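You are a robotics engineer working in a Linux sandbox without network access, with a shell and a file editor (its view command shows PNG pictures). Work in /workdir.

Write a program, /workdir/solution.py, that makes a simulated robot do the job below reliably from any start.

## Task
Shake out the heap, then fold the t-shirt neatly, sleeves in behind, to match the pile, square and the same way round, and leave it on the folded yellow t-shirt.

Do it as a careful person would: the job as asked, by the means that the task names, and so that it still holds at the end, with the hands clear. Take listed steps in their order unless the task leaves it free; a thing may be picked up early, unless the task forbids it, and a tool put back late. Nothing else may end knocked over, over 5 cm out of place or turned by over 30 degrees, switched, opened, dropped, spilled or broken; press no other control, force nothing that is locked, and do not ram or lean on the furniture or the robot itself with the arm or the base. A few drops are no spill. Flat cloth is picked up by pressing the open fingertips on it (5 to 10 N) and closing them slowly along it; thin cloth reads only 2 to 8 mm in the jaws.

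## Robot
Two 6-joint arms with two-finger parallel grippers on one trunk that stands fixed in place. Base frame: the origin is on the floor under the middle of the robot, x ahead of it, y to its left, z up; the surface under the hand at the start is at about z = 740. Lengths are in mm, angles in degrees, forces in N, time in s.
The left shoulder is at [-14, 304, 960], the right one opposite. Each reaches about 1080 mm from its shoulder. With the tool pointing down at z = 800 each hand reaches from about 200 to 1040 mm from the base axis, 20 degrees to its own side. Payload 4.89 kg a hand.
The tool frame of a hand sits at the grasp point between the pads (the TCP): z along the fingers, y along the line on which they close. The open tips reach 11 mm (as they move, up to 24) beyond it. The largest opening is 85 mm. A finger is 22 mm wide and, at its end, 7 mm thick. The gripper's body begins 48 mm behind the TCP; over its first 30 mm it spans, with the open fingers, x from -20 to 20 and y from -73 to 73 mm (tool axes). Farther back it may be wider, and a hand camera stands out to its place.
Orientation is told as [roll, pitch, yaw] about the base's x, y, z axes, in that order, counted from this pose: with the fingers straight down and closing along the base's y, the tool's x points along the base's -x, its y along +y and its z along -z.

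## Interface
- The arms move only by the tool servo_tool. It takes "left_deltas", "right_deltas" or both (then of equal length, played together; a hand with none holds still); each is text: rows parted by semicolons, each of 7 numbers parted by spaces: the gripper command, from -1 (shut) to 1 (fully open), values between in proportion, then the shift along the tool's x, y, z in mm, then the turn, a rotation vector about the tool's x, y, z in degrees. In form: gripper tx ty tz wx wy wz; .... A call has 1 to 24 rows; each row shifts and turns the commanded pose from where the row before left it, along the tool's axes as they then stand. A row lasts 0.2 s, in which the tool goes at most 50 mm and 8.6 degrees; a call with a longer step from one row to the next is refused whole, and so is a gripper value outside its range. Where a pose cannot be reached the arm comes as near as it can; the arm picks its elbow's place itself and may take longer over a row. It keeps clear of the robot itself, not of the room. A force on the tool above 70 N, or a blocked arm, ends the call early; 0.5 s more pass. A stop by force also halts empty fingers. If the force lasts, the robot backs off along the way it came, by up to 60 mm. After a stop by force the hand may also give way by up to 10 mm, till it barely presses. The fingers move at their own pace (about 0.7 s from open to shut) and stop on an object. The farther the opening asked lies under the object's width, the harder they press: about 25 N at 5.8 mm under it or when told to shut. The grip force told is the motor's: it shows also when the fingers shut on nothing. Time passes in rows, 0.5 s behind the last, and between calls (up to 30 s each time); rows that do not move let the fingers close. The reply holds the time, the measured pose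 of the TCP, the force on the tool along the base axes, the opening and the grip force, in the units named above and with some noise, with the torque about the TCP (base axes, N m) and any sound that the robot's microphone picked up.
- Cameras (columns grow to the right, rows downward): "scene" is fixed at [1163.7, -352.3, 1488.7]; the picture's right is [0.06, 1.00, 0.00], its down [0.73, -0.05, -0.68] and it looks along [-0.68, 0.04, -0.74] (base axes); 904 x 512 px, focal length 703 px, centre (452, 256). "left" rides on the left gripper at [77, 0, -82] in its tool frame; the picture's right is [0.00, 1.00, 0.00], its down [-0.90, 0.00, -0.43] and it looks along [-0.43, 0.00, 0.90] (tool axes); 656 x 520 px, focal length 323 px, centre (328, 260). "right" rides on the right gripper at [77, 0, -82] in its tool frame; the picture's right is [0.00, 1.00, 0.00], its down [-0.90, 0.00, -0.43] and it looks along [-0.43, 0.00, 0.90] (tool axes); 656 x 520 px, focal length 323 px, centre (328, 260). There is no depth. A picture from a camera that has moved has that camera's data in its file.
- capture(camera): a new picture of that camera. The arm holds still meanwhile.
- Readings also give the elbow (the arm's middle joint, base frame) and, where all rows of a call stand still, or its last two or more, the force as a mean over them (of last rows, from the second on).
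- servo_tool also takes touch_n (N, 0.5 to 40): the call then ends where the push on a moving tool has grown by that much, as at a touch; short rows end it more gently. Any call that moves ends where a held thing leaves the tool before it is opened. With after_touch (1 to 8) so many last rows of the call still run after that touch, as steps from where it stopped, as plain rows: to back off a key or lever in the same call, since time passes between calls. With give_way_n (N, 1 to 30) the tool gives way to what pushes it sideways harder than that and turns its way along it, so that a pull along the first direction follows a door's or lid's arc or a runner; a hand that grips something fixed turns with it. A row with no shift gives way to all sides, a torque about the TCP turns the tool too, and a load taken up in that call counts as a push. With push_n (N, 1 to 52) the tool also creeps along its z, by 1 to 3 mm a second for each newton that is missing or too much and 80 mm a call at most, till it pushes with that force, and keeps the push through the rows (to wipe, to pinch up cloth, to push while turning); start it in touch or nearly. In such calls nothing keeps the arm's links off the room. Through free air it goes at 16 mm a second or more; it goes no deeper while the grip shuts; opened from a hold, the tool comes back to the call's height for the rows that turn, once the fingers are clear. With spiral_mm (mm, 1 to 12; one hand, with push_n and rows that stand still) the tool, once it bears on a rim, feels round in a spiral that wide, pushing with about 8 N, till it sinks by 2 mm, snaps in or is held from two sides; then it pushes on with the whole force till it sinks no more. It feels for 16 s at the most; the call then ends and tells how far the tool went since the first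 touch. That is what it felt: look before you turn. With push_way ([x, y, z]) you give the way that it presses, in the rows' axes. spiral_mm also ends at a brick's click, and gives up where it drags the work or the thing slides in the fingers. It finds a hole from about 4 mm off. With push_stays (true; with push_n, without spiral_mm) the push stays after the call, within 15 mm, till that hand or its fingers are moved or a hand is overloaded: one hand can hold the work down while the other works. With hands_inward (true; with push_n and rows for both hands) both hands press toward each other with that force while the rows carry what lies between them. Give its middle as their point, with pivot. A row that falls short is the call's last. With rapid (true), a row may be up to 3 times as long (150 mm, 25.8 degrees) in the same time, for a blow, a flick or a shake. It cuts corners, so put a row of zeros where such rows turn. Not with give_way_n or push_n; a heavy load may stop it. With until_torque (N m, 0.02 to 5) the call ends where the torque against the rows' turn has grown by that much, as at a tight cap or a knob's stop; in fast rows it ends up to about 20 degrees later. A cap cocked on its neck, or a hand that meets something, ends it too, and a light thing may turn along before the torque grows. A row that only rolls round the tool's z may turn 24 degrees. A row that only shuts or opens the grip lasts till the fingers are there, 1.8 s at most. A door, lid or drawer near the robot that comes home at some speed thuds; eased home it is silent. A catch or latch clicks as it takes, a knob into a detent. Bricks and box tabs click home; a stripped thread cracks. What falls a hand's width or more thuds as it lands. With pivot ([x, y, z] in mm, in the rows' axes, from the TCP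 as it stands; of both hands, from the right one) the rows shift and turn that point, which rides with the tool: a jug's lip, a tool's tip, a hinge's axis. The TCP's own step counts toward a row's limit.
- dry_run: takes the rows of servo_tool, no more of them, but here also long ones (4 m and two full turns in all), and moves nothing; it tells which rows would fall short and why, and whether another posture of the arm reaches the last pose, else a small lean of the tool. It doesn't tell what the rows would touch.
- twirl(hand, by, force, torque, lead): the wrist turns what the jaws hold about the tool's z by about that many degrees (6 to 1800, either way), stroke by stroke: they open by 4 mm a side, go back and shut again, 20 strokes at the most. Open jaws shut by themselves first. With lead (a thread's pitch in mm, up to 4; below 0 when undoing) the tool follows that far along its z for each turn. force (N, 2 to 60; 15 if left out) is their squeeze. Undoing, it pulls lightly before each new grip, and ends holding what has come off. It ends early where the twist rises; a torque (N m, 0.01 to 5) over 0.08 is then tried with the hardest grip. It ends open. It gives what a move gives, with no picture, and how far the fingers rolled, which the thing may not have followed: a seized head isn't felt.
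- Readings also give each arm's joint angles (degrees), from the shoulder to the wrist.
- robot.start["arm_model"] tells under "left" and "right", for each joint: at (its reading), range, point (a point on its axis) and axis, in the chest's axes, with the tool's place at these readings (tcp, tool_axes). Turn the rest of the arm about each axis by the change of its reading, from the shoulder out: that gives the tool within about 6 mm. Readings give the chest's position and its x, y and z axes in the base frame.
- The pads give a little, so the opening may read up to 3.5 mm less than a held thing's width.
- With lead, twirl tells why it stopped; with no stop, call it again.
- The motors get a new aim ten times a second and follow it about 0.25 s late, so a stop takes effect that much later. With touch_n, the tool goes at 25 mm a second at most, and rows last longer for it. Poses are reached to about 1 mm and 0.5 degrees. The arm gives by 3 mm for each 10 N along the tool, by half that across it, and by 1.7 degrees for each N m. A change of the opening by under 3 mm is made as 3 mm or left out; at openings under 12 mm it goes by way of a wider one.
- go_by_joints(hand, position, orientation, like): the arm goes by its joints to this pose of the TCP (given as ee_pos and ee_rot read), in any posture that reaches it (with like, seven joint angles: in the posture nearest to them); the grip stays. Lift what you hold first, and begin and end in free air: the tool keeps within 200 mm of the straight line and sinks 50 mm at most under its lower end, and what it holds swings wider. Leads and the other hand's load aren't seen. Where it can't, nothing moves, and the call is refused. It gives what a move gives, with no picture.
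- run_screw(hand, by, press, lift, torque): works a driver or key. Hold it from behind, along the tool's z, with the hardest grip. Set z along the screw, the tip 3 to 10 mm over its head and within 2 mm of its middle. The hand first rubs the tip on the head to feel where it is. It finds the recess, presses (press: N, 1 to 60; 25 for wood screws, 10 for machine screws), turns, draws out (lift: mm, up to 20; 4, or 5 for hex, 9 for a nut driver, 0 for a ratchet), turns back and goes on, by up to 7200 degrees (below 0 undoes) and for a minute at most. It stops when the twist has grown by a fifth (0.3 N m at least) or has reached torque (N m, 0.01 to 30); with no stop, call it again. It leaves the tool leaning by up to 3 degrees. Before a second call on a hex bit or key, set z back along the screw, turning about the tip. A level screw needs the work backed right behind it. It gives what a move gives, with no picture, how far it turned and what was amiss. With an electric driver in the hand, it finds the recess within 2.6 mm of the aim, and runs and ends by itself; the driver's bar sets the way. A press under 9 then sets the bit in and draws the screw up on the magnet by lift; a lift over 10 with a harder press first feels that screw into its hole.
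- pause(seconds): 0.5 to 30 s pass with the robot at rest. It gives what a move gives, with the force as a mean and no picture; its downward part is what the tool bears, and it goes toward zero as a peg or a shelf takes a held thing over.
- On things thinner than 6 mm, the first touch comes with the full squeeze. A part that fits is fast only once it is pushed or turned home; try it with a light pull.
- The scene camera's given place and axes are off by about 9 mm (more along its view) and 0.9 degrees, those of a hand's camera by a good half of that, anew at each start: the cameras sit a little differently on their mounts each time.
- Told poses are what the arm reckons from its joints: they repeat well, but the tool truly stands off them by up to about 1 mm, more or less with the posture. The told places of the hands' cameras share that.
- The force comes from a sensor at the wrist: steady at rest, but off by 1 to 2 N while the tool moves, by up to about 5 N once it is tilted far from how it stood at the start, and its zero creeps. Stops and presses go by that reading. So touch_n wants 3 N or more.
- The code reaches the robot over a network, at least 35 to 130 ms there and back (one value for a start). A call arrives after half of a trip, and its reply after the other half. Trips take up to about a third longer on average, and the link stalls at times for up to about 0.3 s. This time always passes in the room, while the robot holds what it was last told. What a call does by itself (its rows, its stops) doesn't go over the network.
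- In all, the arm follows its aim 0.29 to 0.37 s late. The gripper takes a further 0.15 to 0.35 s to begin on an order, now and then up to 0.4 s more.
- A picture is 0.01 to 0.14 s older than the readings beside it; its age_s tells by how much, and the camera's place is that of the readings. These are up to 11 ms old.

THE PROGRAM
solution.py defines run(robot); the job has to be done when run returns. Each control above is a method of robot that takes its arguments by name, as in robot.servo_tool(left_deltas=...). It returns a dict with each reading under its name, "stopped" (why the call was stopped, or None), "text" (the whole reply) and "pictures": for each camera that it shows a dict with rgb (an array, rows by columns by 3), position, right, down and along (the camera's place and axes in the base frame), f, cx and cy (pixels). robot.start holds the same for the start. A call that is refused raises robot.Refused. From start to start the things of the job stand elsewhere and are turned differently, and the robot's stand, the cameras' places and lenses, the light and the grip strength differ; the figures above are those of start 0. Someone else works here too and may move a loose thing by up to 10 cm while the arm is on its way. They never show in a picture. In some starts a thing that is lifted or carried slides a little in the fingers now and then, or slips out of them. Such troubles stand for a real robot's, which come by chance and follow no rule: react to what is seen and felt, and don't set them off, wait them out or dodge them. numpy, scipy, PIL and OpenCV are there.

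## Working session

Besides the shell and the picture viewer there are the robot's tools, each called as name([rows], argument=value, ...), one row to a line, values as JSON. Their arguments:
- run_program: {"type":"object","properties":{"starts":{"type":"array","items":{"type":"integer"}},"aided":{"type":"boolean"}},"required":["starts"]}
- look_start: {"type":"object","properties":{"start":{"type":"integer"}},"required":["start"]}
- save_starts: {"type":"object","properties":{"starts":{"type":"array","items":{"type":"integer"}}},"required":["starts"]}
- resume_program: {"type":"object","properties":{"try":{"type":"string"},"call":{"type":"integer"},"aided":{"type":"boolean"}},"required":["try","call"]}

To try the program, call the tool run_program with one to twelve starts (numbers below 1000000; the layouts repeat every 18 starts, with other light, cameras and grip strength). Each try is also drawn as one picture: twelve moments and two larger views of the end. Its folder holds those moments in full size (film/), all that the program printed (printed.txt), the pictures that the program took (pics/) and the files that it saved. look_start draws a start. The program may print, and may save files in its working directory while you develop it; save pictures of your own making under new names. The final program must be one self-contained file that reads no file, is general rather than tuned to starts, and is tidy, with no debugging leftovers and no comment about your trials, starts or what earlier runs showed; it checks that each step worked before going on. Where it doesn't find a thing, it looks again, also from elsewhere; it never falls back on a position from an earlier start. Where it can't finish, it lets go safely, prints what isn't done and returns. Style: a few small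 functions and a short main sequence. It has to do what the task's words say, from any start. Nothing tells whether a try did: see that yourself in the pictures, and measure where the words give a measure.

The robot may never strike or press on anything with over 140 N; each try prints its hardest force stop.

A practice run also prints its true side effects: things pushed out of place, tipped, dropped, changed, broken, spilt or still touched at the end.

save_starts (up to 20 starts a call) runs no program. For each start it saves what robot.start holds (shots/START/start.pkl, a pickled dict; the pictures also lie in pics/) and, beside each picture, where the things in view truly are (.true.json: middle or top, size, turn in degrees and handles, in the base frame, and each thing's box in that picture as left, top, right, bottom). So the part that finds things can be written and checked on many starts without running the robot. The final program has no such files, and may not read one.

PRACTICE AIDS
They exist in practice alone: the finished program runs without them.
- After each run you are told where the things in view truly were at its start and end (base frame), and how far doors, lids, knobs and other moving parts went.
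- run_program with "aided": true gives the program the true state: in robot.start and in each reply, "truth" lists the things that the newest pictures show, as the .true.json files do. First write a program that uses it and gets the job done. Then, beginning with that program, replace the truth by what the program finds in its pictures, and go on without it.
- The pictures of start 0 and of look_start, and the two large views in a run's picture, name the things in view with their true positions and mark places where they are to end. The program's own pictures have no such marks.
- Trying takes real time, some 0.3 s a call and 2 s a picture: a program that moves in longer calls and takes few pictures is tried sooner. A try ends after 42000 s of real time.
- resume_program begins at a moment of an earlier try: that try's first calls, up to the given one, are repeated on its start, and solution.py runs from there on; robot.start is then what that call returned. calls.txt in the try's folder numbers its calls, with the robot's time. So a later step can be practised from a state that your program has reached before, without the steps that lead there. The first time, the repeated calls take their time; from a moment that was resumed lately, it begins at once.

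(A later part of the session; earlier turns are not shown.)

```bash
cd /workdir; cat src/b_shirt.py src/c_look.py; cat dev/b.sh; ls dev runs | head -150; nproc
```

```text
# ---------------------------------------------------------------- the shirt's cut
# Half of its outline when flat: u across from the middle, v up from the hem; each edge has a name.
CUT = [((0, 0), "hem"), ((155, 0), "side"), ((159, 256), "sleeve"), ((195, 245), "sleeve"), ((243, 325), "arm"),
       ((132, 386), "top"), ((52, 425), "top"), ((30, 415), "top"), ((0, 411), None)]
HALF_BODY, LENGTH = 158.0, 425.0


def cut_samples(spacing=8.0):
    """Points along the flat outline, with their outward normals and the names of their edges."""
    points, normals, names = [], [], []
    for (start, name), (end, _) in zip(CUT, CUT[1:]):
        edge = np.subtract(end, start)
        count = int(round(np.linalg.norm(edge) / spacing))
        for side in (-1, 1):
            points += [(start + edge * (k + 0.5) / count) * (side, 1) for k in range(count)]
            normals += [unit([edge[1] * side, -edge[0]])] * count
            names += [name] * count
    return np.array(points), np.array(normals), np.array(names)


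CUT_POINTS, CUT_NORMALS, CUT_NAMES = cut_samples()
CUT_WEIGHTS = np.array([{"sleeve": 0.4, "arm": 0.6, "top": 1.5}.get(name, 1.0) for name in CUT_NAMES])
CUT_POLYGON = np.array([p for p, _ in CUT] + [(-u, v) for (u, v), _ in CUT[-2:0:-1]], float)
CUT_MIDDLE = np.array([0.0, 220.0])


class Shirt:
    """The cloth on the map, with the flat cut laid over it where their edges agree best;
    room tells where the fingers may go, and collar the way in which the collar is expected, if any."""

    def __init__(self, mask, printed, room, collar):
        self.mask, self.printed, self.edge, self.collar = mask, printed & mask, outline(mask), collar
        self.area, self.middle = area(mask), middle_of(mask)
        self.depth = cv2.GaussianBlur(distance_from(mask) - distance_from(~mask), (0, 0), 1.5)
        self.slope = np.gradient(self.depth, CELL)
        self.grippable = MAP_POINTS[mask & room] if (mask & room).any() else MAP_POINTS[mask]
        self.pose = max((self.refine(pose) for pose in self.guesses()), key=self.merit)
        self.shape = self.own(self.edge)
        self.neckline = self.shape[(abs(self.shape[:, 0]) < 72) & (self.shape[:, 1] > CUT_MIDDLE[1])]

    @property
    def up(self):
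        return way(self.pose[2] + 90)

    def place(self, points, pose=None):
        """From the cut's coordinates to the map."""
        pose = self.pose if pose is None else pose
        return (np.asarray(points, float) - CUT_MIDDLE) @ turn_z(pose[2])[:2, :2].T + pose[:2]

    def own(self, points):
        """From the map to the cut's coordinates."""
        return (np.asarray(points, float) - self.pose[:2]) @ turn_z(self.pose[2])[:2, :2] + CUT_MIDDLE

    def guesses(self, coarse=3, reach=55):
        """The few poses of the cut that match a coarse map best."""
        size = CELL * coarse
        cells = cv2.blur(self.mask.astype(np.float32), (coarse, coarse))[::coarse, ::coarse]
        kernel = np.zeros((2 * reach + 1,) * 2, np.float32)
        for sign in (-1, 1):
            spots = np.round((CUT_POINTS - CUT_MIDDLE + sign * 7 * CUT_NORMALS) / size).astype(int) + reach
            np.add.at(kernel, tuple(spots.T), -sign * CUT_WEIGHTS)
        inside = np.round((CUT_POLYGON - CUT_MIDDLE) / size + reach).astype(np.int32)[:, ::-1]
        kernel = cv2.GaussianBlur(kernel, (0, 0), 0.9) + cv2.fillPoly(np.zeros_like(kernel), [inside], 0.025)
        found = []
        for angle in range(0, 360, 5):
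            turned = cv2.warpAffine(kernel, cv2.getRotationMatrix2D((reach, reach), angle, 1.0), kernel.shape)
            _, score, _, (col, row) = cv2.minMaxLoc(cv2.filter2D(cells, -1, turned, borderType=cv2.BORDER_CONSTANT))
            found.append((score, (*from_cells([row * coarse, col * coarse]), angle)))
        peaks = [f for k, f in enumerate(found) if f[0] >= max(found[k - 1][0], found[(k + 1) % len(found)][0])]
        return [np.array(pose, float) for _, pose in sorted(peaks, reverse=True)[:5]]

    def misfit(self, pose):
        """Per sample of the cut: how far it lies outside the cloth's edge, and whether that edge runs its way."""
        gap, sx, sy = (values_at(field, self.place(CUT_POINTS, pose)) for field in (self.depth, *self.slope))
        normals = CUT_NORMALS @ turn_z(pose[2])[:2, :2].T
        return gap, sx * normals[:, 0] + sy * normals[:, 1] > 0.7 * np.hypot(sx, sy)

    def refine(self, pose):
        gap, parallel = self.misfit(pose)
        weights = CUT_WEIGHTS * (parallel & (abs(gap) < 25))
        return least_squares(lambda p: np.r_[weights * self.misfit(p)[0], 0.05 * (p - pose)], pose,
                             loss="cauchy", f_scale=5.0, max_nfev=12).x

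    def merit(self, pose):
        """Without its neckline the body is nearly square; the expected way of the collar then decides."""
        gap, parallel = self.misfit(pose)
        stray = area(self.mask & ~fill(self.place(CUT_POLYGON, pose)))
        turned = 0 if self.collar is None or self.shows("top", pose=pose) >= 0.6 else 1 - way(pose[2] + 90) @ self.collar
        return (CUT_WEIGHTS * parallel * np.exp(-(gap / 9) ** 2)).sum() - stray / 1000 - 25 * turned

    def follow(self, now):
        """Shift the cut till its neckline lies on the edge of the cloth as it is now."""
        self.pose[:2] += least_squares(lambda shift: values_at(now.depth, self.place(self.neckline) + shift), (0.0, 0.0),
                                       loss="soft_l1", f_scale=3.0).x

    def shows(self, name, within=11.0, pose=None):
        """The share of this edge of the cut that is an edge of the cloth, on the worse side."""
        gap, parallel = self.misfit(self.pose if pose is None else pose)
        agrees = parallel & (abs(gap) < within)
        return min(agrees[(CUT_NAMES == name) & (CUT_POINTS[:, 0] * side > 0)].mean() for side in (-1, 1))

    def shows_hem(self):
        """Laid by its sleeves, the shirt may be shortened by a pleat; its straight sides then tell."""
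        hem, side = self.shows("hem", 16), self.shows("side", 16)
        shortened = self.collar is not None or self.shows("top") < 0.3
        return self.area > 85000 and side >= 0.3 and (hem >= 0.4 or side >= 0.6 and shortened)

    def shows_neck(self):
        return self.area > 115000 or self.area > 68000 and self.shows("top") >= (0.6 if self.area > 82000 else 0.8)

    def shows_front(self):
        return area(self.printed) > 30

    def lies_flat(self):
        length, width = np.ptp(extent(self.shape, 1, (-25, 25))), np.ptp(extent(self.shape, 0, (130, 220)))
        return self.area > 118000 and self.shows("top", 14) >= 0.5 and length > LENGTH - 42 and width > 2 * HALF_BODY - 25

    def farthest(self, point):
        return self.edge[np.argmax(np.linalg.norm(self.edge - point, axis=1))]

    def corner_near(self, point, outward):
        """The point of the outline, about here, that sticks out most this way."""
        beyond = np.maximum(np.linalg.norm(self.edge - point, axis=1) - 45, 0)
        return self.edge[np.argmax(self.edge @ outward - 2 * beyond)]

    def inward(self, tip):
        return unit(middle_of(self.mask & (np.linalg.norm(MAP_POINTS - tip, axis=-1) < 35)) - tip)

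    def hem_corners(self):
        return [self.corner_near(p, unit(p - self.place((0, HALF_BODY)))) for p in self.place([(-HALF_BODY, 0), (HALF_BODY, 0)])]

    def sleeve_tips(self):
        return [self.corner_near(self.place((side * 225, 320)), side * way(self.pose[2])) for side in (-1, 1)]


# ---------------------------------------------------------------- looking around
FAST = 100.0
RIM = 5.0  # the table's rounded edge
PARK = (np.array([-130.0, 200.0, 260.0]), tool(-10, 25), OPEN)
OVERVIEW = ((300, -25), 480)  # over which place, and how high, the camera sees all of the free table
SEARCH = [(220, 300), (220, 450), (380, 200), (250, -100)]  # the places over which the pile is looked for


def look_down(a, centre, height, yaw=None):
    """A picture by the right hand from straight above this place, with the left hand out of the way."""
    yaw = yaw or np.copysign(90.0, a.yaw("right"))
    spot, rotation = np.asarray(centre) + 62 * way(yaw), tool(yaw, -11)
    while not a.reaches("right", at(spot, height), rotation):
        spot, height = spot - 3 * unit(spot - a.base("right")[:2]), max(height - 10, 320)
    rise = {h: (a.pos(h) + UP * max(0, 110 - a.pos(h)[2]),) for h in HANDS}
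    goal = {"right": (at(spot, height), rotation, OPEN), "left": PARK, "step": FAST}
    if a.go(rise, goal, step=50):
        a.must(goal)
    return a.look()


def feel(a, xy, start, lowest):
    """The height at which the right hand's fingertips touch something here."""
    rotation = a.pose("right", at(xy, start + 40), a.yaw("right"))[1]
    behind = 6 * np.hypot(*rotation[2, :2]) * UP - tip_reach(SHUT) * rotation[:, 2]
    a.must({"right": (at(xy, start + 60) + behind, rotation, SHUT), "step": FAST}, {"right": (at(xy, start) + behind,), "step": 30})
    if not a.go({"right": (at(xy, lowest) + behind,)}, step=5, touch_n=4):
        raise Trouble("the fingers felt no surface")
    level = (a.pos("right") - behind)[2]
    a.must({"right": (at(xy, start + 60) + behind, None, OPEN)})
    return level


def table_edge(view, angles, offsets, blur):
    """The line beyond which the view turns light: the length of it that shows, its normal's heading, its distance."""
    shade = np.log(cv2.GaussianBlur(view.rgb.min(-1).astype(np.float32), (0, 0), 1.0) + 10)
    along, found = np.arange(-700, 700, 10.0), []
    for angle in angles:
        grid = offsets[:, None, None] * way(angle) + along[:, None] * way(angle + 90)
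        near, far = (view.sample(shade, grid + side * blur * way(angle), 0, np.nan) for side in (-1, 1))
        length = 10 * np.clip(np.nan_to_num(far - near) / 0.3, -1, 1).sum(1)
        found.append((length.max(), angle, offsets[length.argmax()]))
    return max(found)


def set_frame(a, angle, offset):
    corner = a.origin + a.axes @ at((offset + RIM) * way(angle), 0)
    a.axes = a.axes @ turn_z(angle)
    a.origin = a.axes @ (corner @ a.axes * (1, 0, 1))


def centre_lens(a, centre):
    """Two pictures from one place, half a turn apart, show how far the camera is off on its mount."""
    views = [look_down(a, centre, 420, yaw) for yaw in (-90, 90)]
    near = np.linalg.norm(MAP_POINTS - centre, axis=-1) < 200
    parts = [blobs(colour_maps(view, 20)[0] & near, 3000) for view in views]
    if all(parts):
        error = (middle_of(parts[1][0]) - middle_of(parts[0][0])) / 2
        if np.linalg.norm(error) < 20:
            a.lens_shift = a.lens_shift - at(error, 0) @ views[1].axes


def find_table(a):
    """Lay the frame along the table's near edge and on its top."""
    for yaw in (0, -45, 45):
        a.must({"right": (at(a.pos("right"), max(a.pos("right")[2], 340)), tool(yaw))})
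        length, angle, offset = table_edge(a.look(), np.arange(-80, 80, 1.0), np.arange(300, 800, 4.0), 6)
        if length > 200:
            break
    else:
        raise Trouble("the table's edge is not in view")
    set_frame(a, angle, offset)
    parts = blobs(colour_maps(a.look(), 20)[0], 3000)
    centre_lens(a, min(map(middle_of, parts), key=lambda p: abs(p[1]), default=np.array([220.0, 0.0])))
    view = a.look()
    cloth, _, board = colour_maps(view)
    bare = MAP_POINTS[(distance_from(cloth | board) > 70) & (MAP_POINTS[..., 0] > 150)]
    set_frame(a, *table_edge(view, np.arange(-3, 3, 0.1), np.arange(-30, 30, 1.0), 1)[1:])
    a.origin = a.origin + UP * feel(a, bare[np.argmin(np.linalg.norm(bare - (300, 0), axis=1))], 30, -30)


def see_pile(a, places, top):
    """The folded cloth on the green board; its collar lies opposite the print."""
    places = [np.array(place, float) for place in places]
    for _ in range(len(places) + 3):
        view = look_down(a, places[0], 400, -90)
        cloth, printed, board = colour_maps(view, top - 10)
        parts = [part for part in blobs(cloth, 8000) if area(board & (distance_from(part) < 20)) > 1500]
        if not parts:
            places = places[1:] + places[:1]
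        elif np.linalg.norm(middle_of(parts[0]) - places[0]) > 30:
            places.insert(0, middle_of(parts[0]))
        else:
            printed &= parts[0]
            pile = Stack(parts[0], printed, middle_of(parts[0]) - middle_of(printed) if printed.any() else (1, 0))
            pile.top, pile.view = top, view
            return pile
    raise Trouble("the pile is not in view")


def level_lens(a, pile, top):
    """Two pictures of the pile, a known way apart, show how far the camera is off along its view."""
    views = [look_down(a, pile.place((0, v)), 400, -90) for v in (-70, 70)]
    first, second = (colour_maps(view, top - 10)[0] & (distance_from(pile.mask) < 12) for view in views)
    moved = (views[1].origin - views[0].origin)[:2]
    error = (middle_of(second) - middle_of(first)) @ moved / (moved @ moved) * (views[1].origin[2] - top)
    if abs(error) < 20:
        a.lens_shift = a.lens_shift + error * UP @ views[1].axes


def find_pile(a):
    pile = see_pile(a, SEARCH, 50)
    top = feel(a, pile.centre, 110, 0)
    level_lens(a, pile, top)
    return see_pile(a, [pile.centre, *SEARCH], top)


def see_shirt(a, pile, centre=OVERVIEW[0], height=OVERVIEW[1], collar=None):
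    """The cloth that lies on the table beside the pile."""
    for place, z in ((centre, height), ((200, 100), 480), ((400, -150), 480)):
        cloth, printed, _ = colour_maps(look_down(a, place, z))
        parts = blobs(cloth & beside(pile), 3000)
        if parts:
            return Shirt(parts[0], printed, (MAP_POINTS[..., 0] >= 18) & (distance_from(pile.mask) > 60), collar)
    raise Trouble("the t-shirt is not on the table")


def beside(pile):
    """The map without the pile and what it hides."""
    return (distance_from(pile.mask) > 16) & (MAP_POINTS[..., 1] < pile.centre[1] - 70)
#!/bin/bash
cd /workdir; cat src/*.py "${@}" > solution.py
if [[ "$*" == *v1.py* ]]; then sed -i 's/raise Trouble("the sides are not/log("WOULD the sides are not/; s/raise Trouble("the fold does not/log("WOULD the fold does not/' solution.py; fi
python3 -c "import ast;ast.parse(open('solution.py').read())"; date
dev:
b.sh
big.py
c4.py
chain.py
coll.npy
coll.py
core.py
core_old.py
crop.py
dbg.py
done.py
e1.py
e2.py
e3.py
ends.py
env.py
fake.py
fit.py
fk2.py
folds.py
guard.py
hm.py
hook.py
keys.py
keys_out.py
kin.py
lib0.py
m.py
m0.png
m1.png
m2.png
mk.py
mont.py
p1.py
p2.py
p3.py
rej.py
rows.py
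sc.py
sc2.py
seq.py
sheet.py
shirt.py
sub.py
sum.sh
t1.py
t10.py
t11.py
t12.py
t13.py
t14.py
t15.py
t16.py
t17.py
t18.py
t19.py
t2.py
t20.py
t21.py
t22.py
t23.py
t24.py
t25.py
t26.py
t27.py
t28.py
t29.py
t3.py
t30.py
t31.py
t4.py
t5.py
t6.py
t7.py
t8.py
t9.py
top.png
top.py
tr.py
v.png
v0.py
v1.py
v2.png
v2.py
v3.png
wid.sh
x0.py
x1.py
x2.py
x3.py
x4.py
x5.py

runs:
014_start0
014_start1
014_start2
014_start3
014_start4
014_start5
014_start6
014_start7
015_start6
016_start6
017_start20
017_start24
017_start29
017_start35
018_start0
018_start1
018_start11
018_start12
018_start15
018_start17
018_start2
018_start3
018_start4
018_start5
018_start6
018_start7
019_start18
019_start20
019_start21
019_start22
019_start24
019_start26
019_start27
019_start28
019_start31
019_start32
019_start34
019_start35
020_start0
021_start0
022_start0
022_start1
022_start10
022_start11
022_start2
022_start3
022_start4
022_start5
022_start6
022_start7
022_start8
022_start9
023_start10
023_start11
023_start12
2
```

```bash
cd /workdir; cat dev/rej.py; cat dev/hook.py dev/v1.py; diff /tmp/solution030.py solution.py
```

```text
#!/usr/bin/env python3
# rej.py out run... : every placement on the pile, with the program's own measures (lens calibration replayed)
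import sys
ARGV=sys.argv
exec(open('/workdir/dev/sheet.py').read()); exec(open('/workdir/src/d_spread.py').read()); exec(open('/workdir/src/e_fold.py').read())
TOP=47.
class Rep:
    def __init__(s,run):
        s.run=run; s.fs=pics(run); s.origin,s.axes=frame(run); s.lens_shift=np.zeros(3)
    def v(s,f):
        v=view(f,s.origin,s.axes); v.origin=v.origin+v.axes@s.lens_shift; return v
def feed(a,fs):
    global look_down
    it=iter(fs); look_down=lambda *x,**k:a.v(next(it))
def pile_of(v,top):
    cloth,printed,board=colour_maps(v,top-10)
    parts=[p for p in blobs(cloth,8000) if area(board&(distance_from(p)<20))>1500]
    printed&=parts[0]
    p=Stack(parts[0],printed,middle_of(parts[0])-middle_of(printed) if printed.any() else (1,0)); p.top=top; p.creased=crease_map(v,top-10); p.view=v; return p
def placements(run):
    a=Rep(run); fs=a.fs; cam=[view(f,a.origin,a.axes).origin for f in fs]
    feed(a,fs[3:5]); centre_lens(a,middle_of(min(blobs(colour_maps(a.v(fs[4]),20)[0],3000),key=lambda m:abs(middle_of(m)[1]))))
    k=next(i for i in range(6,len(fs)) if cam[i][2]>540)
    p=pile_of(a.v(fs[k-4]),50); feed(a,fs[k-3:k-1]); level_lens(a,p,TOP)
    out=[]
    for i in range(k,len(fs)-1):
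        if cam[i][2]<440 and cam[i][1]<100 and cam[i+1][1]>150:
            j=i
            while cam[j][1]<100: j-=1
            pile=pile_of(a.v(fs[j]),TOP); v=a.v(fs[i]); cloth,printed,_=colour_maps(v)
            packet=Stack(blobs(cloth&beside(pile),3000)[0],printed,(0,-1)); packet.view=v
            out.append((num(fs[i+1]),i+2==len(fs),pile,packet,pile_of(a.v(fs[i+1]),TOP+18),a,j))
    return out
def show(st,v,z,s=1.,rects=((0,(255,0,0)),(25,(0,0,255)))):
    U,V=np.meshgrid(np.arange(-135,135,1/s),np.arange(150,-150,-1/s))
    g=st.place(np.dstack([U,V])); px=v.project(np.dstack([g,np.full(U.shape,z)])).astype(np.float32)
    im=cv2.remap(v.rgb,px[...,0],px[...,1],cv2.INTER_CUBIC)[...,::-1].copy()
    for d,c in rects:
        w,h=st.size/2+d; cv2.rectangle(im,(int((135-w)*s),int((150-h)*s)),(int((135+w)*s),int((150+h)*s)),c,1)
    return im
if ARGV[0].endswith('rej.py'):
    ims=[]
    for run in ARGV[2:]:
        for n,last,pile,packet,now,a,j in placements(run):
            see_pile=lambda *x:now
            fl=flaws(None,pile,2); e=pile.own(now.place(now.edge))
            collar=now.find_collar(now.view,TOP+8); collar=pile.own(pile.centre if collar is None else collar)-(0,pile.size[1]/2)
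            print(run[-2:],'%4d'%n,'END' if last else '   ','pile',np.ptp(pile.edge,axis=0).round(),'packet',packet.size.round(),'more',(np.ptp(now.edge,axis=0)-np.ptp(pile.edge,axis=0)).round(),
              'LRFC',np.round([-e[:,0].min()-pile.size[0]/2,e[:,0].max()-pile.size[0]/2,-e[:,1].min()-pile.size[1]/2,e[:,1].max()-pile.size[1]/2]),
              'out %.0f turn %.1f'%(now.sticks_out(),wrap(heading(now.ahead)-heading(pile.ahead))),'collar',collar.round(),[x[-7:] for x in fl])
            if True:
                im=show(pile,now.view,TOP+8); cv2.putText(im,'%s %d %s'%(run[-2:],n,[x[-7:] for x in fl]),(3,14),0,.4,(255,255,255),1); ims.append(im)
    if ims: cv2.imwrite(ARGV[1],tile(ims,7))


# ---- development only
import pickle, time, sys, traceback
LOG = open('log.txt', 'w', buffering=1)
def log(*x): print(*x, file=LOG)
np.set_printoptions(precision=1, suppress=True, linewidth=200)
T0 = time.time(); S = dict(n=0, rec=None, file=None, a=None, truth=None)
class Late(BaseException): pass
def callers():
    f, out = sys._getframe(2), []
    while f: out.append(f.f_code.co_name); f = f.f_back
    return out
def say(a, tag):
    log('%-14s #%d t=%.1f wall=%.0f' % (tag, a.robot.n, a.state['clock'], time.time() - T0), *['| %s %s F%s w%.1f' % (h[0], np.round(a.pos(h)), np.array(a.state[h + '_contact_force']) @ a.axes, a.width(h)) for h in HANDS])
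def truth(a):
    for t in S['truth'] or []:
        if 'printed' in t['name']:
            log('      TRUE hem', np.round(a.local(t['own_corners'][:2])).tolist(), 'slv', np.round(a.local(t['own_corners'][2:])).tolist(), 'neck', np.round(a.local(t['neck'])).tolist(), 'open', t['lies_open'], 'top', round(t['top_z'] - a.origin[2]))
            p = [p for p in S['truth'] if p['name'] == 'yellow pile']
            if p and np.linalg.norm(np.subtract(p[0]['top'], t['centre'])[:2]) < 160:
                th = wrap(p[0]['yaw'] + 135, 180) - 45; own = lambda q: np.round((np.array(q) - p[0]['top']) @ turn_z(th)).astype(int).tolist()
                log('      ONPILE hem', own(t['own_corners'][:2]), 'slv', own(t['own_corners'][2:]), 'neck', own(t['neck']), 'corners', own(t['corners']), 'thick', t['top_z'] - p[0]['top'][2])
def dump(): pickle.dump(S['rec'], open(S['file'], 'wb'))
def mark(marks=(), lines=()):
    if S['rec']: S['rec']['marks'] += list(marks); S['rec']['lines'] += list(lines); dump()
def peek(a, tag):
    r = a.robot.capture(camera='scene'); say(a, tag); truth(a); cv2.imwrite('s%03d_%s.jpg' % (a.state['clock'], tag), r['pictures']['scene']['rgb'][..., ::-1])
class Spy:
    def __init__(s, robot): s.r = robot; s.start = robot.start; s.Refused = robot.Refused; s.n = 0; s.t = robot.start['clock']
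    def __getattr__(s, name):
        def call(**kw):
            s.n += 1; r = getattr(s.r, name)(**kw)
            if name == 'capture': S['truth'] = r.get('truth'); return r
            if name == 'dry_run':
                if 'fall short' in r['text']: log('   #%d DRY' % s.n, r['text'][:300])
                return r
            extra = [l for l in r.get('text', '').split('\n') if not l.startswith(('clock', 'left_', 'right_', 'left joints', 'right joints', 'chest', 'picture')) and l.strip()]
            rows = max([len(v.split(';')) for k, v in kw.items() if k.endswith('deltas')] + [0])
            if (r.get('stopped') or extra or r['clock'] - s.t > rows * 0.2 + 2.5) and 'changed by as much' not in str(r.get('stopped')):
                log('   #%d' % s.n, name, callers()[1:4], 'rows', rows, 'took %.1f' % (r['clock'] - s.t), 'STOP' if r.get('stopped') else '', ' / '.join(extra)[:300] or r.get('stopped') or '')
            s.t = r.get('clock', s.t); return r
        return call
def wrapf(owner, name, before=None, after=None):
    get, put = (owner.__getitem__, owner.__setitem__) if isinstance(owner, dict) else (lambda n: getattr(owner, n), lambda n, f: setattr(owner, n, f))
    inner = get(name)
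    def hooked(*x, **k):
        if before: before(*x, **k)
        r = inner(*x, **k)
        if after: after(r, *x, **k)
        return r
    put(name, hooked)
def _look(view, a):
    name = next(n for n in callers() if n not in ('hooked', 'look_down', 'see_shirt', 'see_again', 'see_folded', '<listcomp>', 'see_pile'))
    S['n'] += 1; S['file'] = 'k%03d_%02d_%s.pkl' % (a.state['clock'], S['n'], name.replace('_', '-'))
    S['rec'] = {'marks': [], 'lines': [], 'view': (view.rgb, view.origin, view.axes, view.f, view.centre), 'frame': (a.origin, a.axes), 'truth': S['truth'], 'pos': {h: a.pos(h) for h in HANDS}, 'rot': {h: a.rot(h) for h in HANDS}, 'clock': a.state['clock'], 'call': a.robot.n, 'lens': a.lens_shift}
    dump(); say(a, 'look ' + name); truth(a)
def _shirt(s, a, *x, **k):
    if 'spread' in callers() or 'fold' == callers()[1]:
        log('SHIRT A%.0f hem%.1f side%.1f top%.2f' % (s.area / 1000, s.shows('hem'), s.shows('side'), s.shows('top')), 'UP%d' % area(s.printed) * bool(s.printed.any()), 'HEM' * bool(s.shows_hem()), 'NECK' * bool(s.shows_neck()), 'FLAT' * bool(s.lies_flat()))
        if s.area > 70000: mark(lines=[s.place(np.r_[CUT_POLYGON, CUT_POLYGON[:1]])])
        if 'spread' in callers() and a.state['clock'] > S['deadline'] and not s.lies_flat() and not s.shows_hem(): raise Late
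def _stack(_, s, *x):
    log('STACK', callers()[1:4], s.centre, round(heading(s.ahead), 1), s.size, 'out %.0f' % s.sticks_out(), 'print', area(s.printed), s.own(middle_of(s.printed)) if s.printed.any() else '', 'W', *[extent(s.edge, 0, (v - 5, v + 5)).round().astype(int) for v in np.linspace(-1, 1, 5) * (s.size[1] / 2 - 30) - 8])
    mark(lines=[s.place(np.array([(1, 1), (1, -1), (-1, -1), (-1, 1), (1, 1)]) * s.size / 2)])
def _trouble(self, *x): Exception.__init__(self, *x); log('TROUBLE', type(self).__name__, *x, [n for n in callers() if n != 'hooked'][:4]); say(S['a'], 'trouble')
def _must(_, a, *stops, **k):
    if {'put_on_pile', 'lay_on_pile'} & set(callers()[1:3]) and callers()[1] not in ('pinch', 'leave'):
        if k.get('step') in (35, 149): peek(a, {35: 'above', 149: 'landed'}[k['step']])
        elif len(stops) == 2 and 'lay_on_pile' in callers()[1:3] and 'leave' not in callers(): peek(a, 'rest')
    if 'leave' in callers()[1:3] and 'right' in stops[0] and len(stops) == 2: peek(a, 'out')
def _neat(ok, a, pile, margin):
    log('FLAWS', ok); peek(a, 'done')
    for d in ((70, -70), (-70, 70)): look_down(a, pile.centre + d, 380, -90)
    extra(a, pile)
def extra(a, pile): pass
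G = globals(); Trouble.__init__ = _trouble
wrapf(Arms, '__init__', after=lambda _, a, r: S.update(a=a)); wrapf(Arms, 'look', after=_look); wrapf(Arms, 'go', after=_must); wrapf(Stack, '__init__', after=_stack)
wrapf(G, 'see_shirt', after=_shirt); wrapf(G, 'flaws', after=_neat)
wrapf(G, 'pinch', lambda a, picks, *x, **k: mark([p[0] for p in picks.values()]), lambda _, a, *x, **k: say(a, 'pinched'))
wrapf(G, 'fold_over', lambda a, edge, goal, *x: mark([edge, goal]))
wrapf(G, 'see_again', after=lambda now, a, pile, flat: (log('pose', flat.pose, 'widths', [extent(flat.own(now.edge), 0, (v - 5, v + 5)).round().tolist() for v in (30, 110, 190, 300, 380)]), mark(lines=[flat.place([(s * 90, -20), (s * 90, 450)]) for s in (-1, 1)])))
wrapf(G, 'feel', after=lambda z, a, *x: log('felt', x, z))
wrapf(G, 'find_pile', after=lambda _, a: log('FRAME', heading(a.axes[:, 0]), a.origin @ a.axes, 'lens', a.lens_shift))
wrapf(Hold, 'stretch_and_shake', after=lambda _, h, *x: say(h.a, 'taut %.0f' % h.span)); wrapf(Hold, 'lay', lambda h, *x: log('lay', x))
KEYS = {(1164, -352): 0, (1032, -130): 1, (741, 300): 2, (1006, -540): 3, (1053, -514): 4, (789, 331): 5, (1158, -554): 6, (931, 207): 7, (836, -784): 8, (725, -909): 9, (1143, -616): 10, (1272, -522): 11, (1213, -544): 12, (1180, -9): 13, (1224, -219): 14, (962, 271): 15, (1060, -595): 16, (1493, -104): 17}
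def lane(robot):
    p = robot.start['pictures']['scene']['position']
    return min(KEYS.items(), key=lambda k: abs(k[0][0] - p[0]) + abs(k[0][1] - p[1]))[1]
def setup(robot): pass
_run = run
def run(robot):
    S['deadline'] = robot.start['clock'] + 290
    try:
        setup(robot); _run(Spy(robot))
    except BaseException as e:
        log(traceback.format_exc()); print('EXC', repr(e)[:150])
def prepat(a, pile):
    look_down(a, pile.centre, 400, -90)
wrapf(G, 'pat', prepat)
def setup(robot):
    global MARGINS
    MARGINS = [2]; S['deadline'] = 380
4c4
< from scipy import ndimage
---
> from scipy import ndimage, signal
16a17,20
> class Untidy(Trouble):
>     """The shirt is on the pile, but not neatly."""
> 
> 
319,323c323,332
<     def above_print(self, distance):
<         """The place on the print's axis, this far beyond its upper end."""
<         u, v = self.own(MAP_POINTS[self.printed]).T
<         upper, level = v > v.max() - 105, v.max() + distance
<         return self.place((np.polyval(np.polyfit(v[upper], u[upper], 1), level), level))
---
>     def find_collar(self, view, z):
>         """The middle of the half ring that the collar's seams draw at height z, if they show."""
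>         grid = self.place(np.stack(np.mgrid[-130:131, -110:111], -1) + (0, self.size[1] / 2))
>         inner = values_at(distance_from(~self.mask), grid.reshape(-1, 2)).reshape(grid.shape[:2]) > 7
>         du, dv = np.gradient(cv2.GaussianBlur(view.sample(np.log(view.rgb[..., 0] + 5.0), grid, z), (0, 0), 1.2))
>         seams = inner * (du + 1j * dv) ** 2 / (du ** 2 + dv ** 2 + 0.02 ** 2)
>         spokes = np.add.outer(np.arange(-70, 71), 1j * np.arange(-70, 71))
>         ring = np.exp(2j * np.angle(spokes)) * ((abs(abs(spokes) - 55) < 15) & (spokes.imag < -10))
>         match = signal.correlate(seams, ring, "same").real / abs(ring).sum()
>         return grid.reshape(-1, 2)[match.argmax()] if match.max() > 0.14 else None
427a437
>         """Laid by its sleeves, the shirt may be shortened by a pleat; its straight sides then tell."""
429c439,440
<         return self.area > 85000 and side >= 0.3 and (hem >= 0.4 or side >= 0.6 and self.shows("top") < 0.3)
---
>         shortened = self.collar is not None or self.shows("top") < 0.3
>         return self.area > 85000 and side >= 0.3 and (hem >= 0.4 or side >= 0.6 and shortened)
435,436c446
<         """While the hem lies open, a turned-over collar may show a little of the print on the back."""
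<         return area(self.printed) > (250 if self.shows_hem() else 30)
---
>         return area(self.printed) > 30
555c565
<             pile.top, pile.creased = top, crease_map(view, top - 10)
---
>             pile.top, pile.view = top, view
651c661
<     """Lower what the hands hold onto the table."""
---
>     """Lower what the hands hold onto the table, well within its edges."""
654c664,665
<         inward = np.array([max(0, 130 - min(a.pos(h)[0] for h in held)), 0, 0])
---
>         loaded = [h for h in held if a.width(h) >= EMPTY] or held
>         inward = at(np.maximum((130, -170) - np.min([a.pos(h)[:2] for h in loaded], axis=0), 0), 0)
671c682,683
< LONG_LINE = -28.0  # the heading from the left hand to the right one while they are far apart
---
> LONG_LINE = -28.0   # the heading from the left hand to the right one while they are far apart
> CORNER_BITE = 13.0  # how far in from its tip a corner is taken
681c693,694
<            {"right": a.pose("right", at(0.6 * here[:2] + 0.4 * foot, 400), yaw), "step": 70}, {"right": (at(foot, 570), top), "step": 70},
---
>            {"right": a.pose("right", at(0.6 * here[:2] + 0.4 * foot, 400), yaw), "step": 70},
>            {"right": (at(foot, 570), top), "step": 70},
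782c795
<     return on_front or not shirt.shows_hem() and shirt.area < 115000
---
>     return on_front or (not shirt.lies_flat() if shirt.shows_hem() else shirt.area < 115000)
787c800
<     anchor, shakes, bite, collar = None, 0, 13.0, None
---
>     anchor, collar, shakes, lays, bite = None, None, 0, 0, CORNER_BITE
795c808
<         ready = worth_laying(shirt, tips) if tips else shakes and np.linalg.norm(tail - head) > 470 - 15 * shakes
---
>         ready = lays < 6 and worth_laying(shirt, tips) if tips else shakes and np.linalg.norm(tail - head) > 470 - 15 * shakes
798c811
<                 anchor, shakes, collar = lay_by_hem(a, pile, shirt, tips, bite), 0, None
---
>                 anchor, collar = lay_by_hem(a, pile, shirt, tips, bite), None
800c813
<                 anchor, shakes, collar = lay_by_corners(a, pile, shirt, tips or [head, tail], bite), 0, way(LONG_LINE + 90)
---
>                 anchor, collar = lay_by_corners(a, pile, shirt, tips or [head, tail], bite), way(LONG_LINE + 90)
802,803c815,817
<                 anchor, shakes, collar = shake_out(a, corner_pick(a, "right", shirt, tail, bite)), shakes + 1, None
<             bite = 13.0
---
>                 anchor, collar = shake_out(a, corner_pick(a, "right", shirt, tail, bite)), None
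>             shakes, lays = (0, lays + 1) if ready else (shakes + 1, 0)
>             bite = CORNER_BITE
808c822
<             anchor, shakes, collar = None, 0, None
---
>             anchor, collar, shakes = None, None, 0
841,842c855
<     a.must(*legs, step=25 if reach < 80 else 35)
<     slipped = a.width("right") < EMPTY
---
>     slipped = a.go(*legs, step=25 if reach < 80 else 35) or a.width("right") < EMPTY
846c859
<         raise Missed("the flap slipped out of the hand")
---
>         raise Missed("the flap was not carried all the way")
928a942
> TOLERANCE, STICKING_OUT = 25.0, 15.0  # the limits of a neat fold
1006c1020
<     """Hang the folded shirt from its crease and carry it to the pile; gives its shape on the table."""
---
>     """Hang the folded shirt from its crease and carry it to the pile."""
1017d1030
<     return packet
1030,1035c1043,1048
< def flaws(a, pile, packet):
<     """What is amiss with the shirt on the pile. Its print tells where its collar is."""
<     now = see_pile(a, [pile.centre], pile.top + 18)
<     if area(now.printed) < 0.7 * area(packet.printed):
<         return ["its print is hidden"]
<     collar = now.above_print(packet.size[1] / 2 - packet.own(packet.above_print(0))[1])
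---
> def flaws(a, pile, margin):
>     """What is amiss with the shirt on the pile, with this margin kept to the limits of a neat fold."""
>     now = see_pile(a, [pile.centre, *SEARCH], pile.top + 18)
>     collar, limit = now.find_collar(now.view, pile.top + 8), TOLERANCE - margin
>     if collar is None or area(now.printed) < 1.15 * area(pile.printed):
>         return ["its front does not show on top"]
1039,1043c1052,1056
<     found = {"it is too large": (np.ptp(now.edge, axis=0) - np.ptp(pile.edge, axis=0)).max() > 23,
<              "it overhangs the pile": (abs(pile.own(now.place(now.edge))) - pile.size / 2).max() > 23,
<              "a part sticks out": now.sticks_out() > 13,
<              "its collar is out of place": (abs(pile.own(collar) - (5, pile.size[1] / 2 + 6)) > (22, 16)).any(),
<              "it is creased": area(now.creased & plain) > 150}
---
>     found = {"it is too large": (np.ptp(now.edge, axis=0) - np.ptp(pile.edge, axis=0)).max() > limit,
>              "it overhangs the pile": (abs(pile.own(now.place(now.edge))) - pile.size / 2).max() > limit,
>              "a part sticks out": now.sticks_out() > STICKING_OUT - margin,
>              "its collar is out of place": (abs(pile.own(collar) - (-1, pile.size[1] / 2 + 2)) > (limit, 16)).any(),
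>              "it is creased": area(crease_map(now.view, pile.top + 8) & plain) > 150}
1063,1064c1076,1078
< ATTEMPTS = 5
< LAST_BEGINNING = 1600.0  # no attempt is begun later than this
---
> MARGINS = [2, 2, 2, 0, 0, 0, 0, 0]  # for each attempt, the margin kept to the limits of a neat fold
> LAST_REFOLD = 2000.0                # the shirt is not taken off the pile later than this
> LAST_BEGINNING = 2700.0             # no attempt is begun later than this
1067c1081
< def attempt(a, pile):
---
> def attempt(a, pile, margin):
1070c1084
<     packet = until_gripped(put_on_pile, a, pile)
---
>     until_gripped(put_on_pile, a, pile)
1072c1086
<     amiss = flaws(a, pile, packet)
---
>     amiss = flaws(a, pile, margin)
1074c1088
<         raise Trouble(", ".join(amiss))
---
>         raise Untidy(", ".join(amiss))
1079c1093
<     for number in range(ATTEMPTS):
---
>     for number, margin in enumerate(MARGINS, 1):
1081,1082c1095,1096
<             return attempt(a, fetch_from_pile(a, pile) if number else pile)
<         except Trouble:
---
>             return attempt(a, pile if number == 1 else fetch_from_pile(a, pile), margin)
>         except Trouble as trouble:
1084c1098
<             if number == ATTEMPTS - 1 or a.state["clock"] > LAST_BEGINNING:
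---
>             if number == len(MARGINS) or a.state["clock"] > (LAST_REFOLD if isinstance(trouble, Untidy) else LAST_BEGINNING):
```

```bash
cd /workdir; ls runs | cut -c1-3 | uniq | tr '\n' ' '; time python3 dev/rej.py /tmp/a.png runs/031_start*; ls runs/031_start48; head -30 runs/031_start48/calls.txt
```

```text
014 015 016 017 018 019 020 021 022 023 024 025 026 027 028 029 030 031 48  373     pile [188. 227.] packet [169. 247.] more [22. 17.] LRFC [23.  1. 11. 16.] out 7 turn 3.7 collar [-30.  -1.] ['f place']
48  539     pile [188. 227.] packet [169. 250.] more [27. 20.] LRFC [12. 19.  7. 14.] out 8 turn -0.3 collar [7. 6.] ['o large']
48  776     pile [188. 227.] packet [169. 237.] more [30. 11.] LRFC [22. 11.  7. 10.] out 10 turn 2.0 collar [-6.  5.] ['o large']
48 1024     pile [188. 227.] packet [163. 237.] more [27.  7.] LRFC [19. 11.  4.  7.] out 9 turn 2.4 collar [7. 3.] ['o large']
48 1221 END pile [188. 227.] packet [167. 248.] more [14. 18.] LRFC [19. -2. 13. 15.] out 7 turn 4.8 collar [-32.   0.] ['f place']
49  303 END pile [188. 227.] packet [162. 231.] more [19.  3.] LRFC [ 6. 19.  1.  8.] out 7 turn -3.0 collar [20.  1.] []
50  229     pile [188. 226.] packet [170. 244.] more [ 7. 17.] LRFC [16. -3.  9. 15.] out 4 turn 4.2 collar [-37.   3.] ['f place']
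50  436 END pile [188. 227.] packet [157. 241.] more [12.  8.] LRFC [10.  6.  5.  5.] out 9 turn 0.4 collar [1. 1.] []
51  294     pile [188. 226.] packet [178. 234.] more [30. 11.] LRFC [ 3. 30.  4.  5.] out 8 turn -2.7 collar [20. -1.] ['o large', 'he pile']
51  470     pile [187. 228.] packet [164. 237.] more [30.  4.] LRFC [13. 20.  0.  6.] out 8 turn 0.1 collar [10.  5.] ['o large']
51  635 END pile [188. 228.] packet [157. 234.] more [17. 16.] LRFC [-2. 20.  1.  9.] out 8 turn -4.2 collar [17. 11.] []
52  221     pile [190. 229.] packet [180. 231.] more [16.  8.] LRFC [14.  5. -3. 14.] out 5 turn 1.7 collar [-24.  -1.] ['f place']
52  639     pile [190. 228.] packet [164. 233.] more [16.  8.] LRFC [24. -2. -4. 15.] out 7 turn 6.1 collar [-10.  -3.] ['he pile']
52 1010 END pile [190. 229.] packet [159. 224.] more [8. 6.] LRFC [ 6.  7. -0.  7.] out 8 turn -0.6 collar [-9. -4.] []
53  301 END pile [188. 226.] packet [163. 240.] more [17. 11.] LRFC [18.  2.  5. 12.] out 9 turn 4.8 collar [-15.   5.] []
54  219 END pile [189. 226.] packet [170. 230.] more [16.  9.] LRFC [15.  5. -3. 14.] out 4 turn 2.2 collar [-22.   1.] []
55  210     pile [189. 227.] packet [173. 231.] more [31.  4.] LRFC [17. 21.  2.  5.] out 6 turn 3.5 collar [-19.  -5.] ['o large']
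55  381     pile [188. 228.] packet [162. 222.] more [25. 14.] LRFC [17. 11. -2. 19.] out 10 turn 1.2 collar [-7. 13.] ['o large']
55  589     pile [189. 227.] packet [169. 239.] more [25. 17.] LRFC [15. 15.  2. 15.] out 8 turn -0.6 collar [-10.  13.] ['o large']
55 1115     pile [189. 228.] packet [182. 235.] more [29.  8.] LRFC [19. 15.  1. 11.] out 8 turn 0.6 collar [-22.   3.] ['o large']
55 1293 END pile [189. 228.] packet [170. 232.] more [21. 14.] LRFC [ 2. 26. -1. 13.] out 6 turn -2.5 collar [-1.  3.] ['he pile']
56  239     pile [188. 227.] packet [167. 233.] more [21.  4.] LRFC [ 6. 21.  1.  4.] out 6 turn -4.0 collar [31. -3.] ['f place']
56  466 END pile [186. 226.] packet [164. 236.] more [ 9. 15.] LRFC [ 4.  8.  6. 11.] out 6 turn -0.2 collar [-5. 10.] []
57  238     pile [189. 228.] packet [184. 233.] more [30. -1.] LRFC [16. 20.  2.  4.] out 7 turn 3.0 collar [-1. -1.] ['o large']
57  461 END pile [190. 228.] packet [172. 245.] more [ 5. 19.] LRFC [ 4.  6.  6. 11.] out 5 turn -1.5 collar [-5.  1.] []
58  266 END pile [189. 226.] packet [158. 236.] more [16. 18.] LRFC [ 1. 19.  6.  7.] out 8 turn -3.5 collar [14.  0.] []
59  513     pile [188. 229.] packet [173. 229.] more [32. 11.] LRFC [14. 22. -4. 15.] out 9 turn -2.1 collar [-8.  3.] ['o large']
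calls.txt
film
film.png
pics
printed.txt
solution.py
1 1.6 s servo_tool
2 1.7 s capture
3 2.0 s capture
4 4.8 s servo_tool
5 5.1 s capture
6 8.2 s servo_tool
7 8.3 s capture
8 8.5 s capture
9 10.6 s servo_tool
10 12.9 s servo_tool
11 14.3 s servo_tool
12 17.4 s servo_tool
13 17.4 s capture
14 19.0 s servo_tool
15 19.1 s capture
16 21.0 s servo_tool
17 24.5 s servo_tool
18 25.8 s servo_tool
19 28.3 s servo_tool
20 28.4 s capture
21 29.7 s servo_tool
22 29.8 s capture
23 31.2 s servo_tool
24 31.3 s capture
25 33.5 s servo_tool
26 33.5 s capture
27 36.6 s servo_tool
28 38.1 s servo_tool
29 40.4 s servo_tool
30 45.0 s servo_tool
real	0m25.009s
user	0m23.983s
sys	0m1.283s
```

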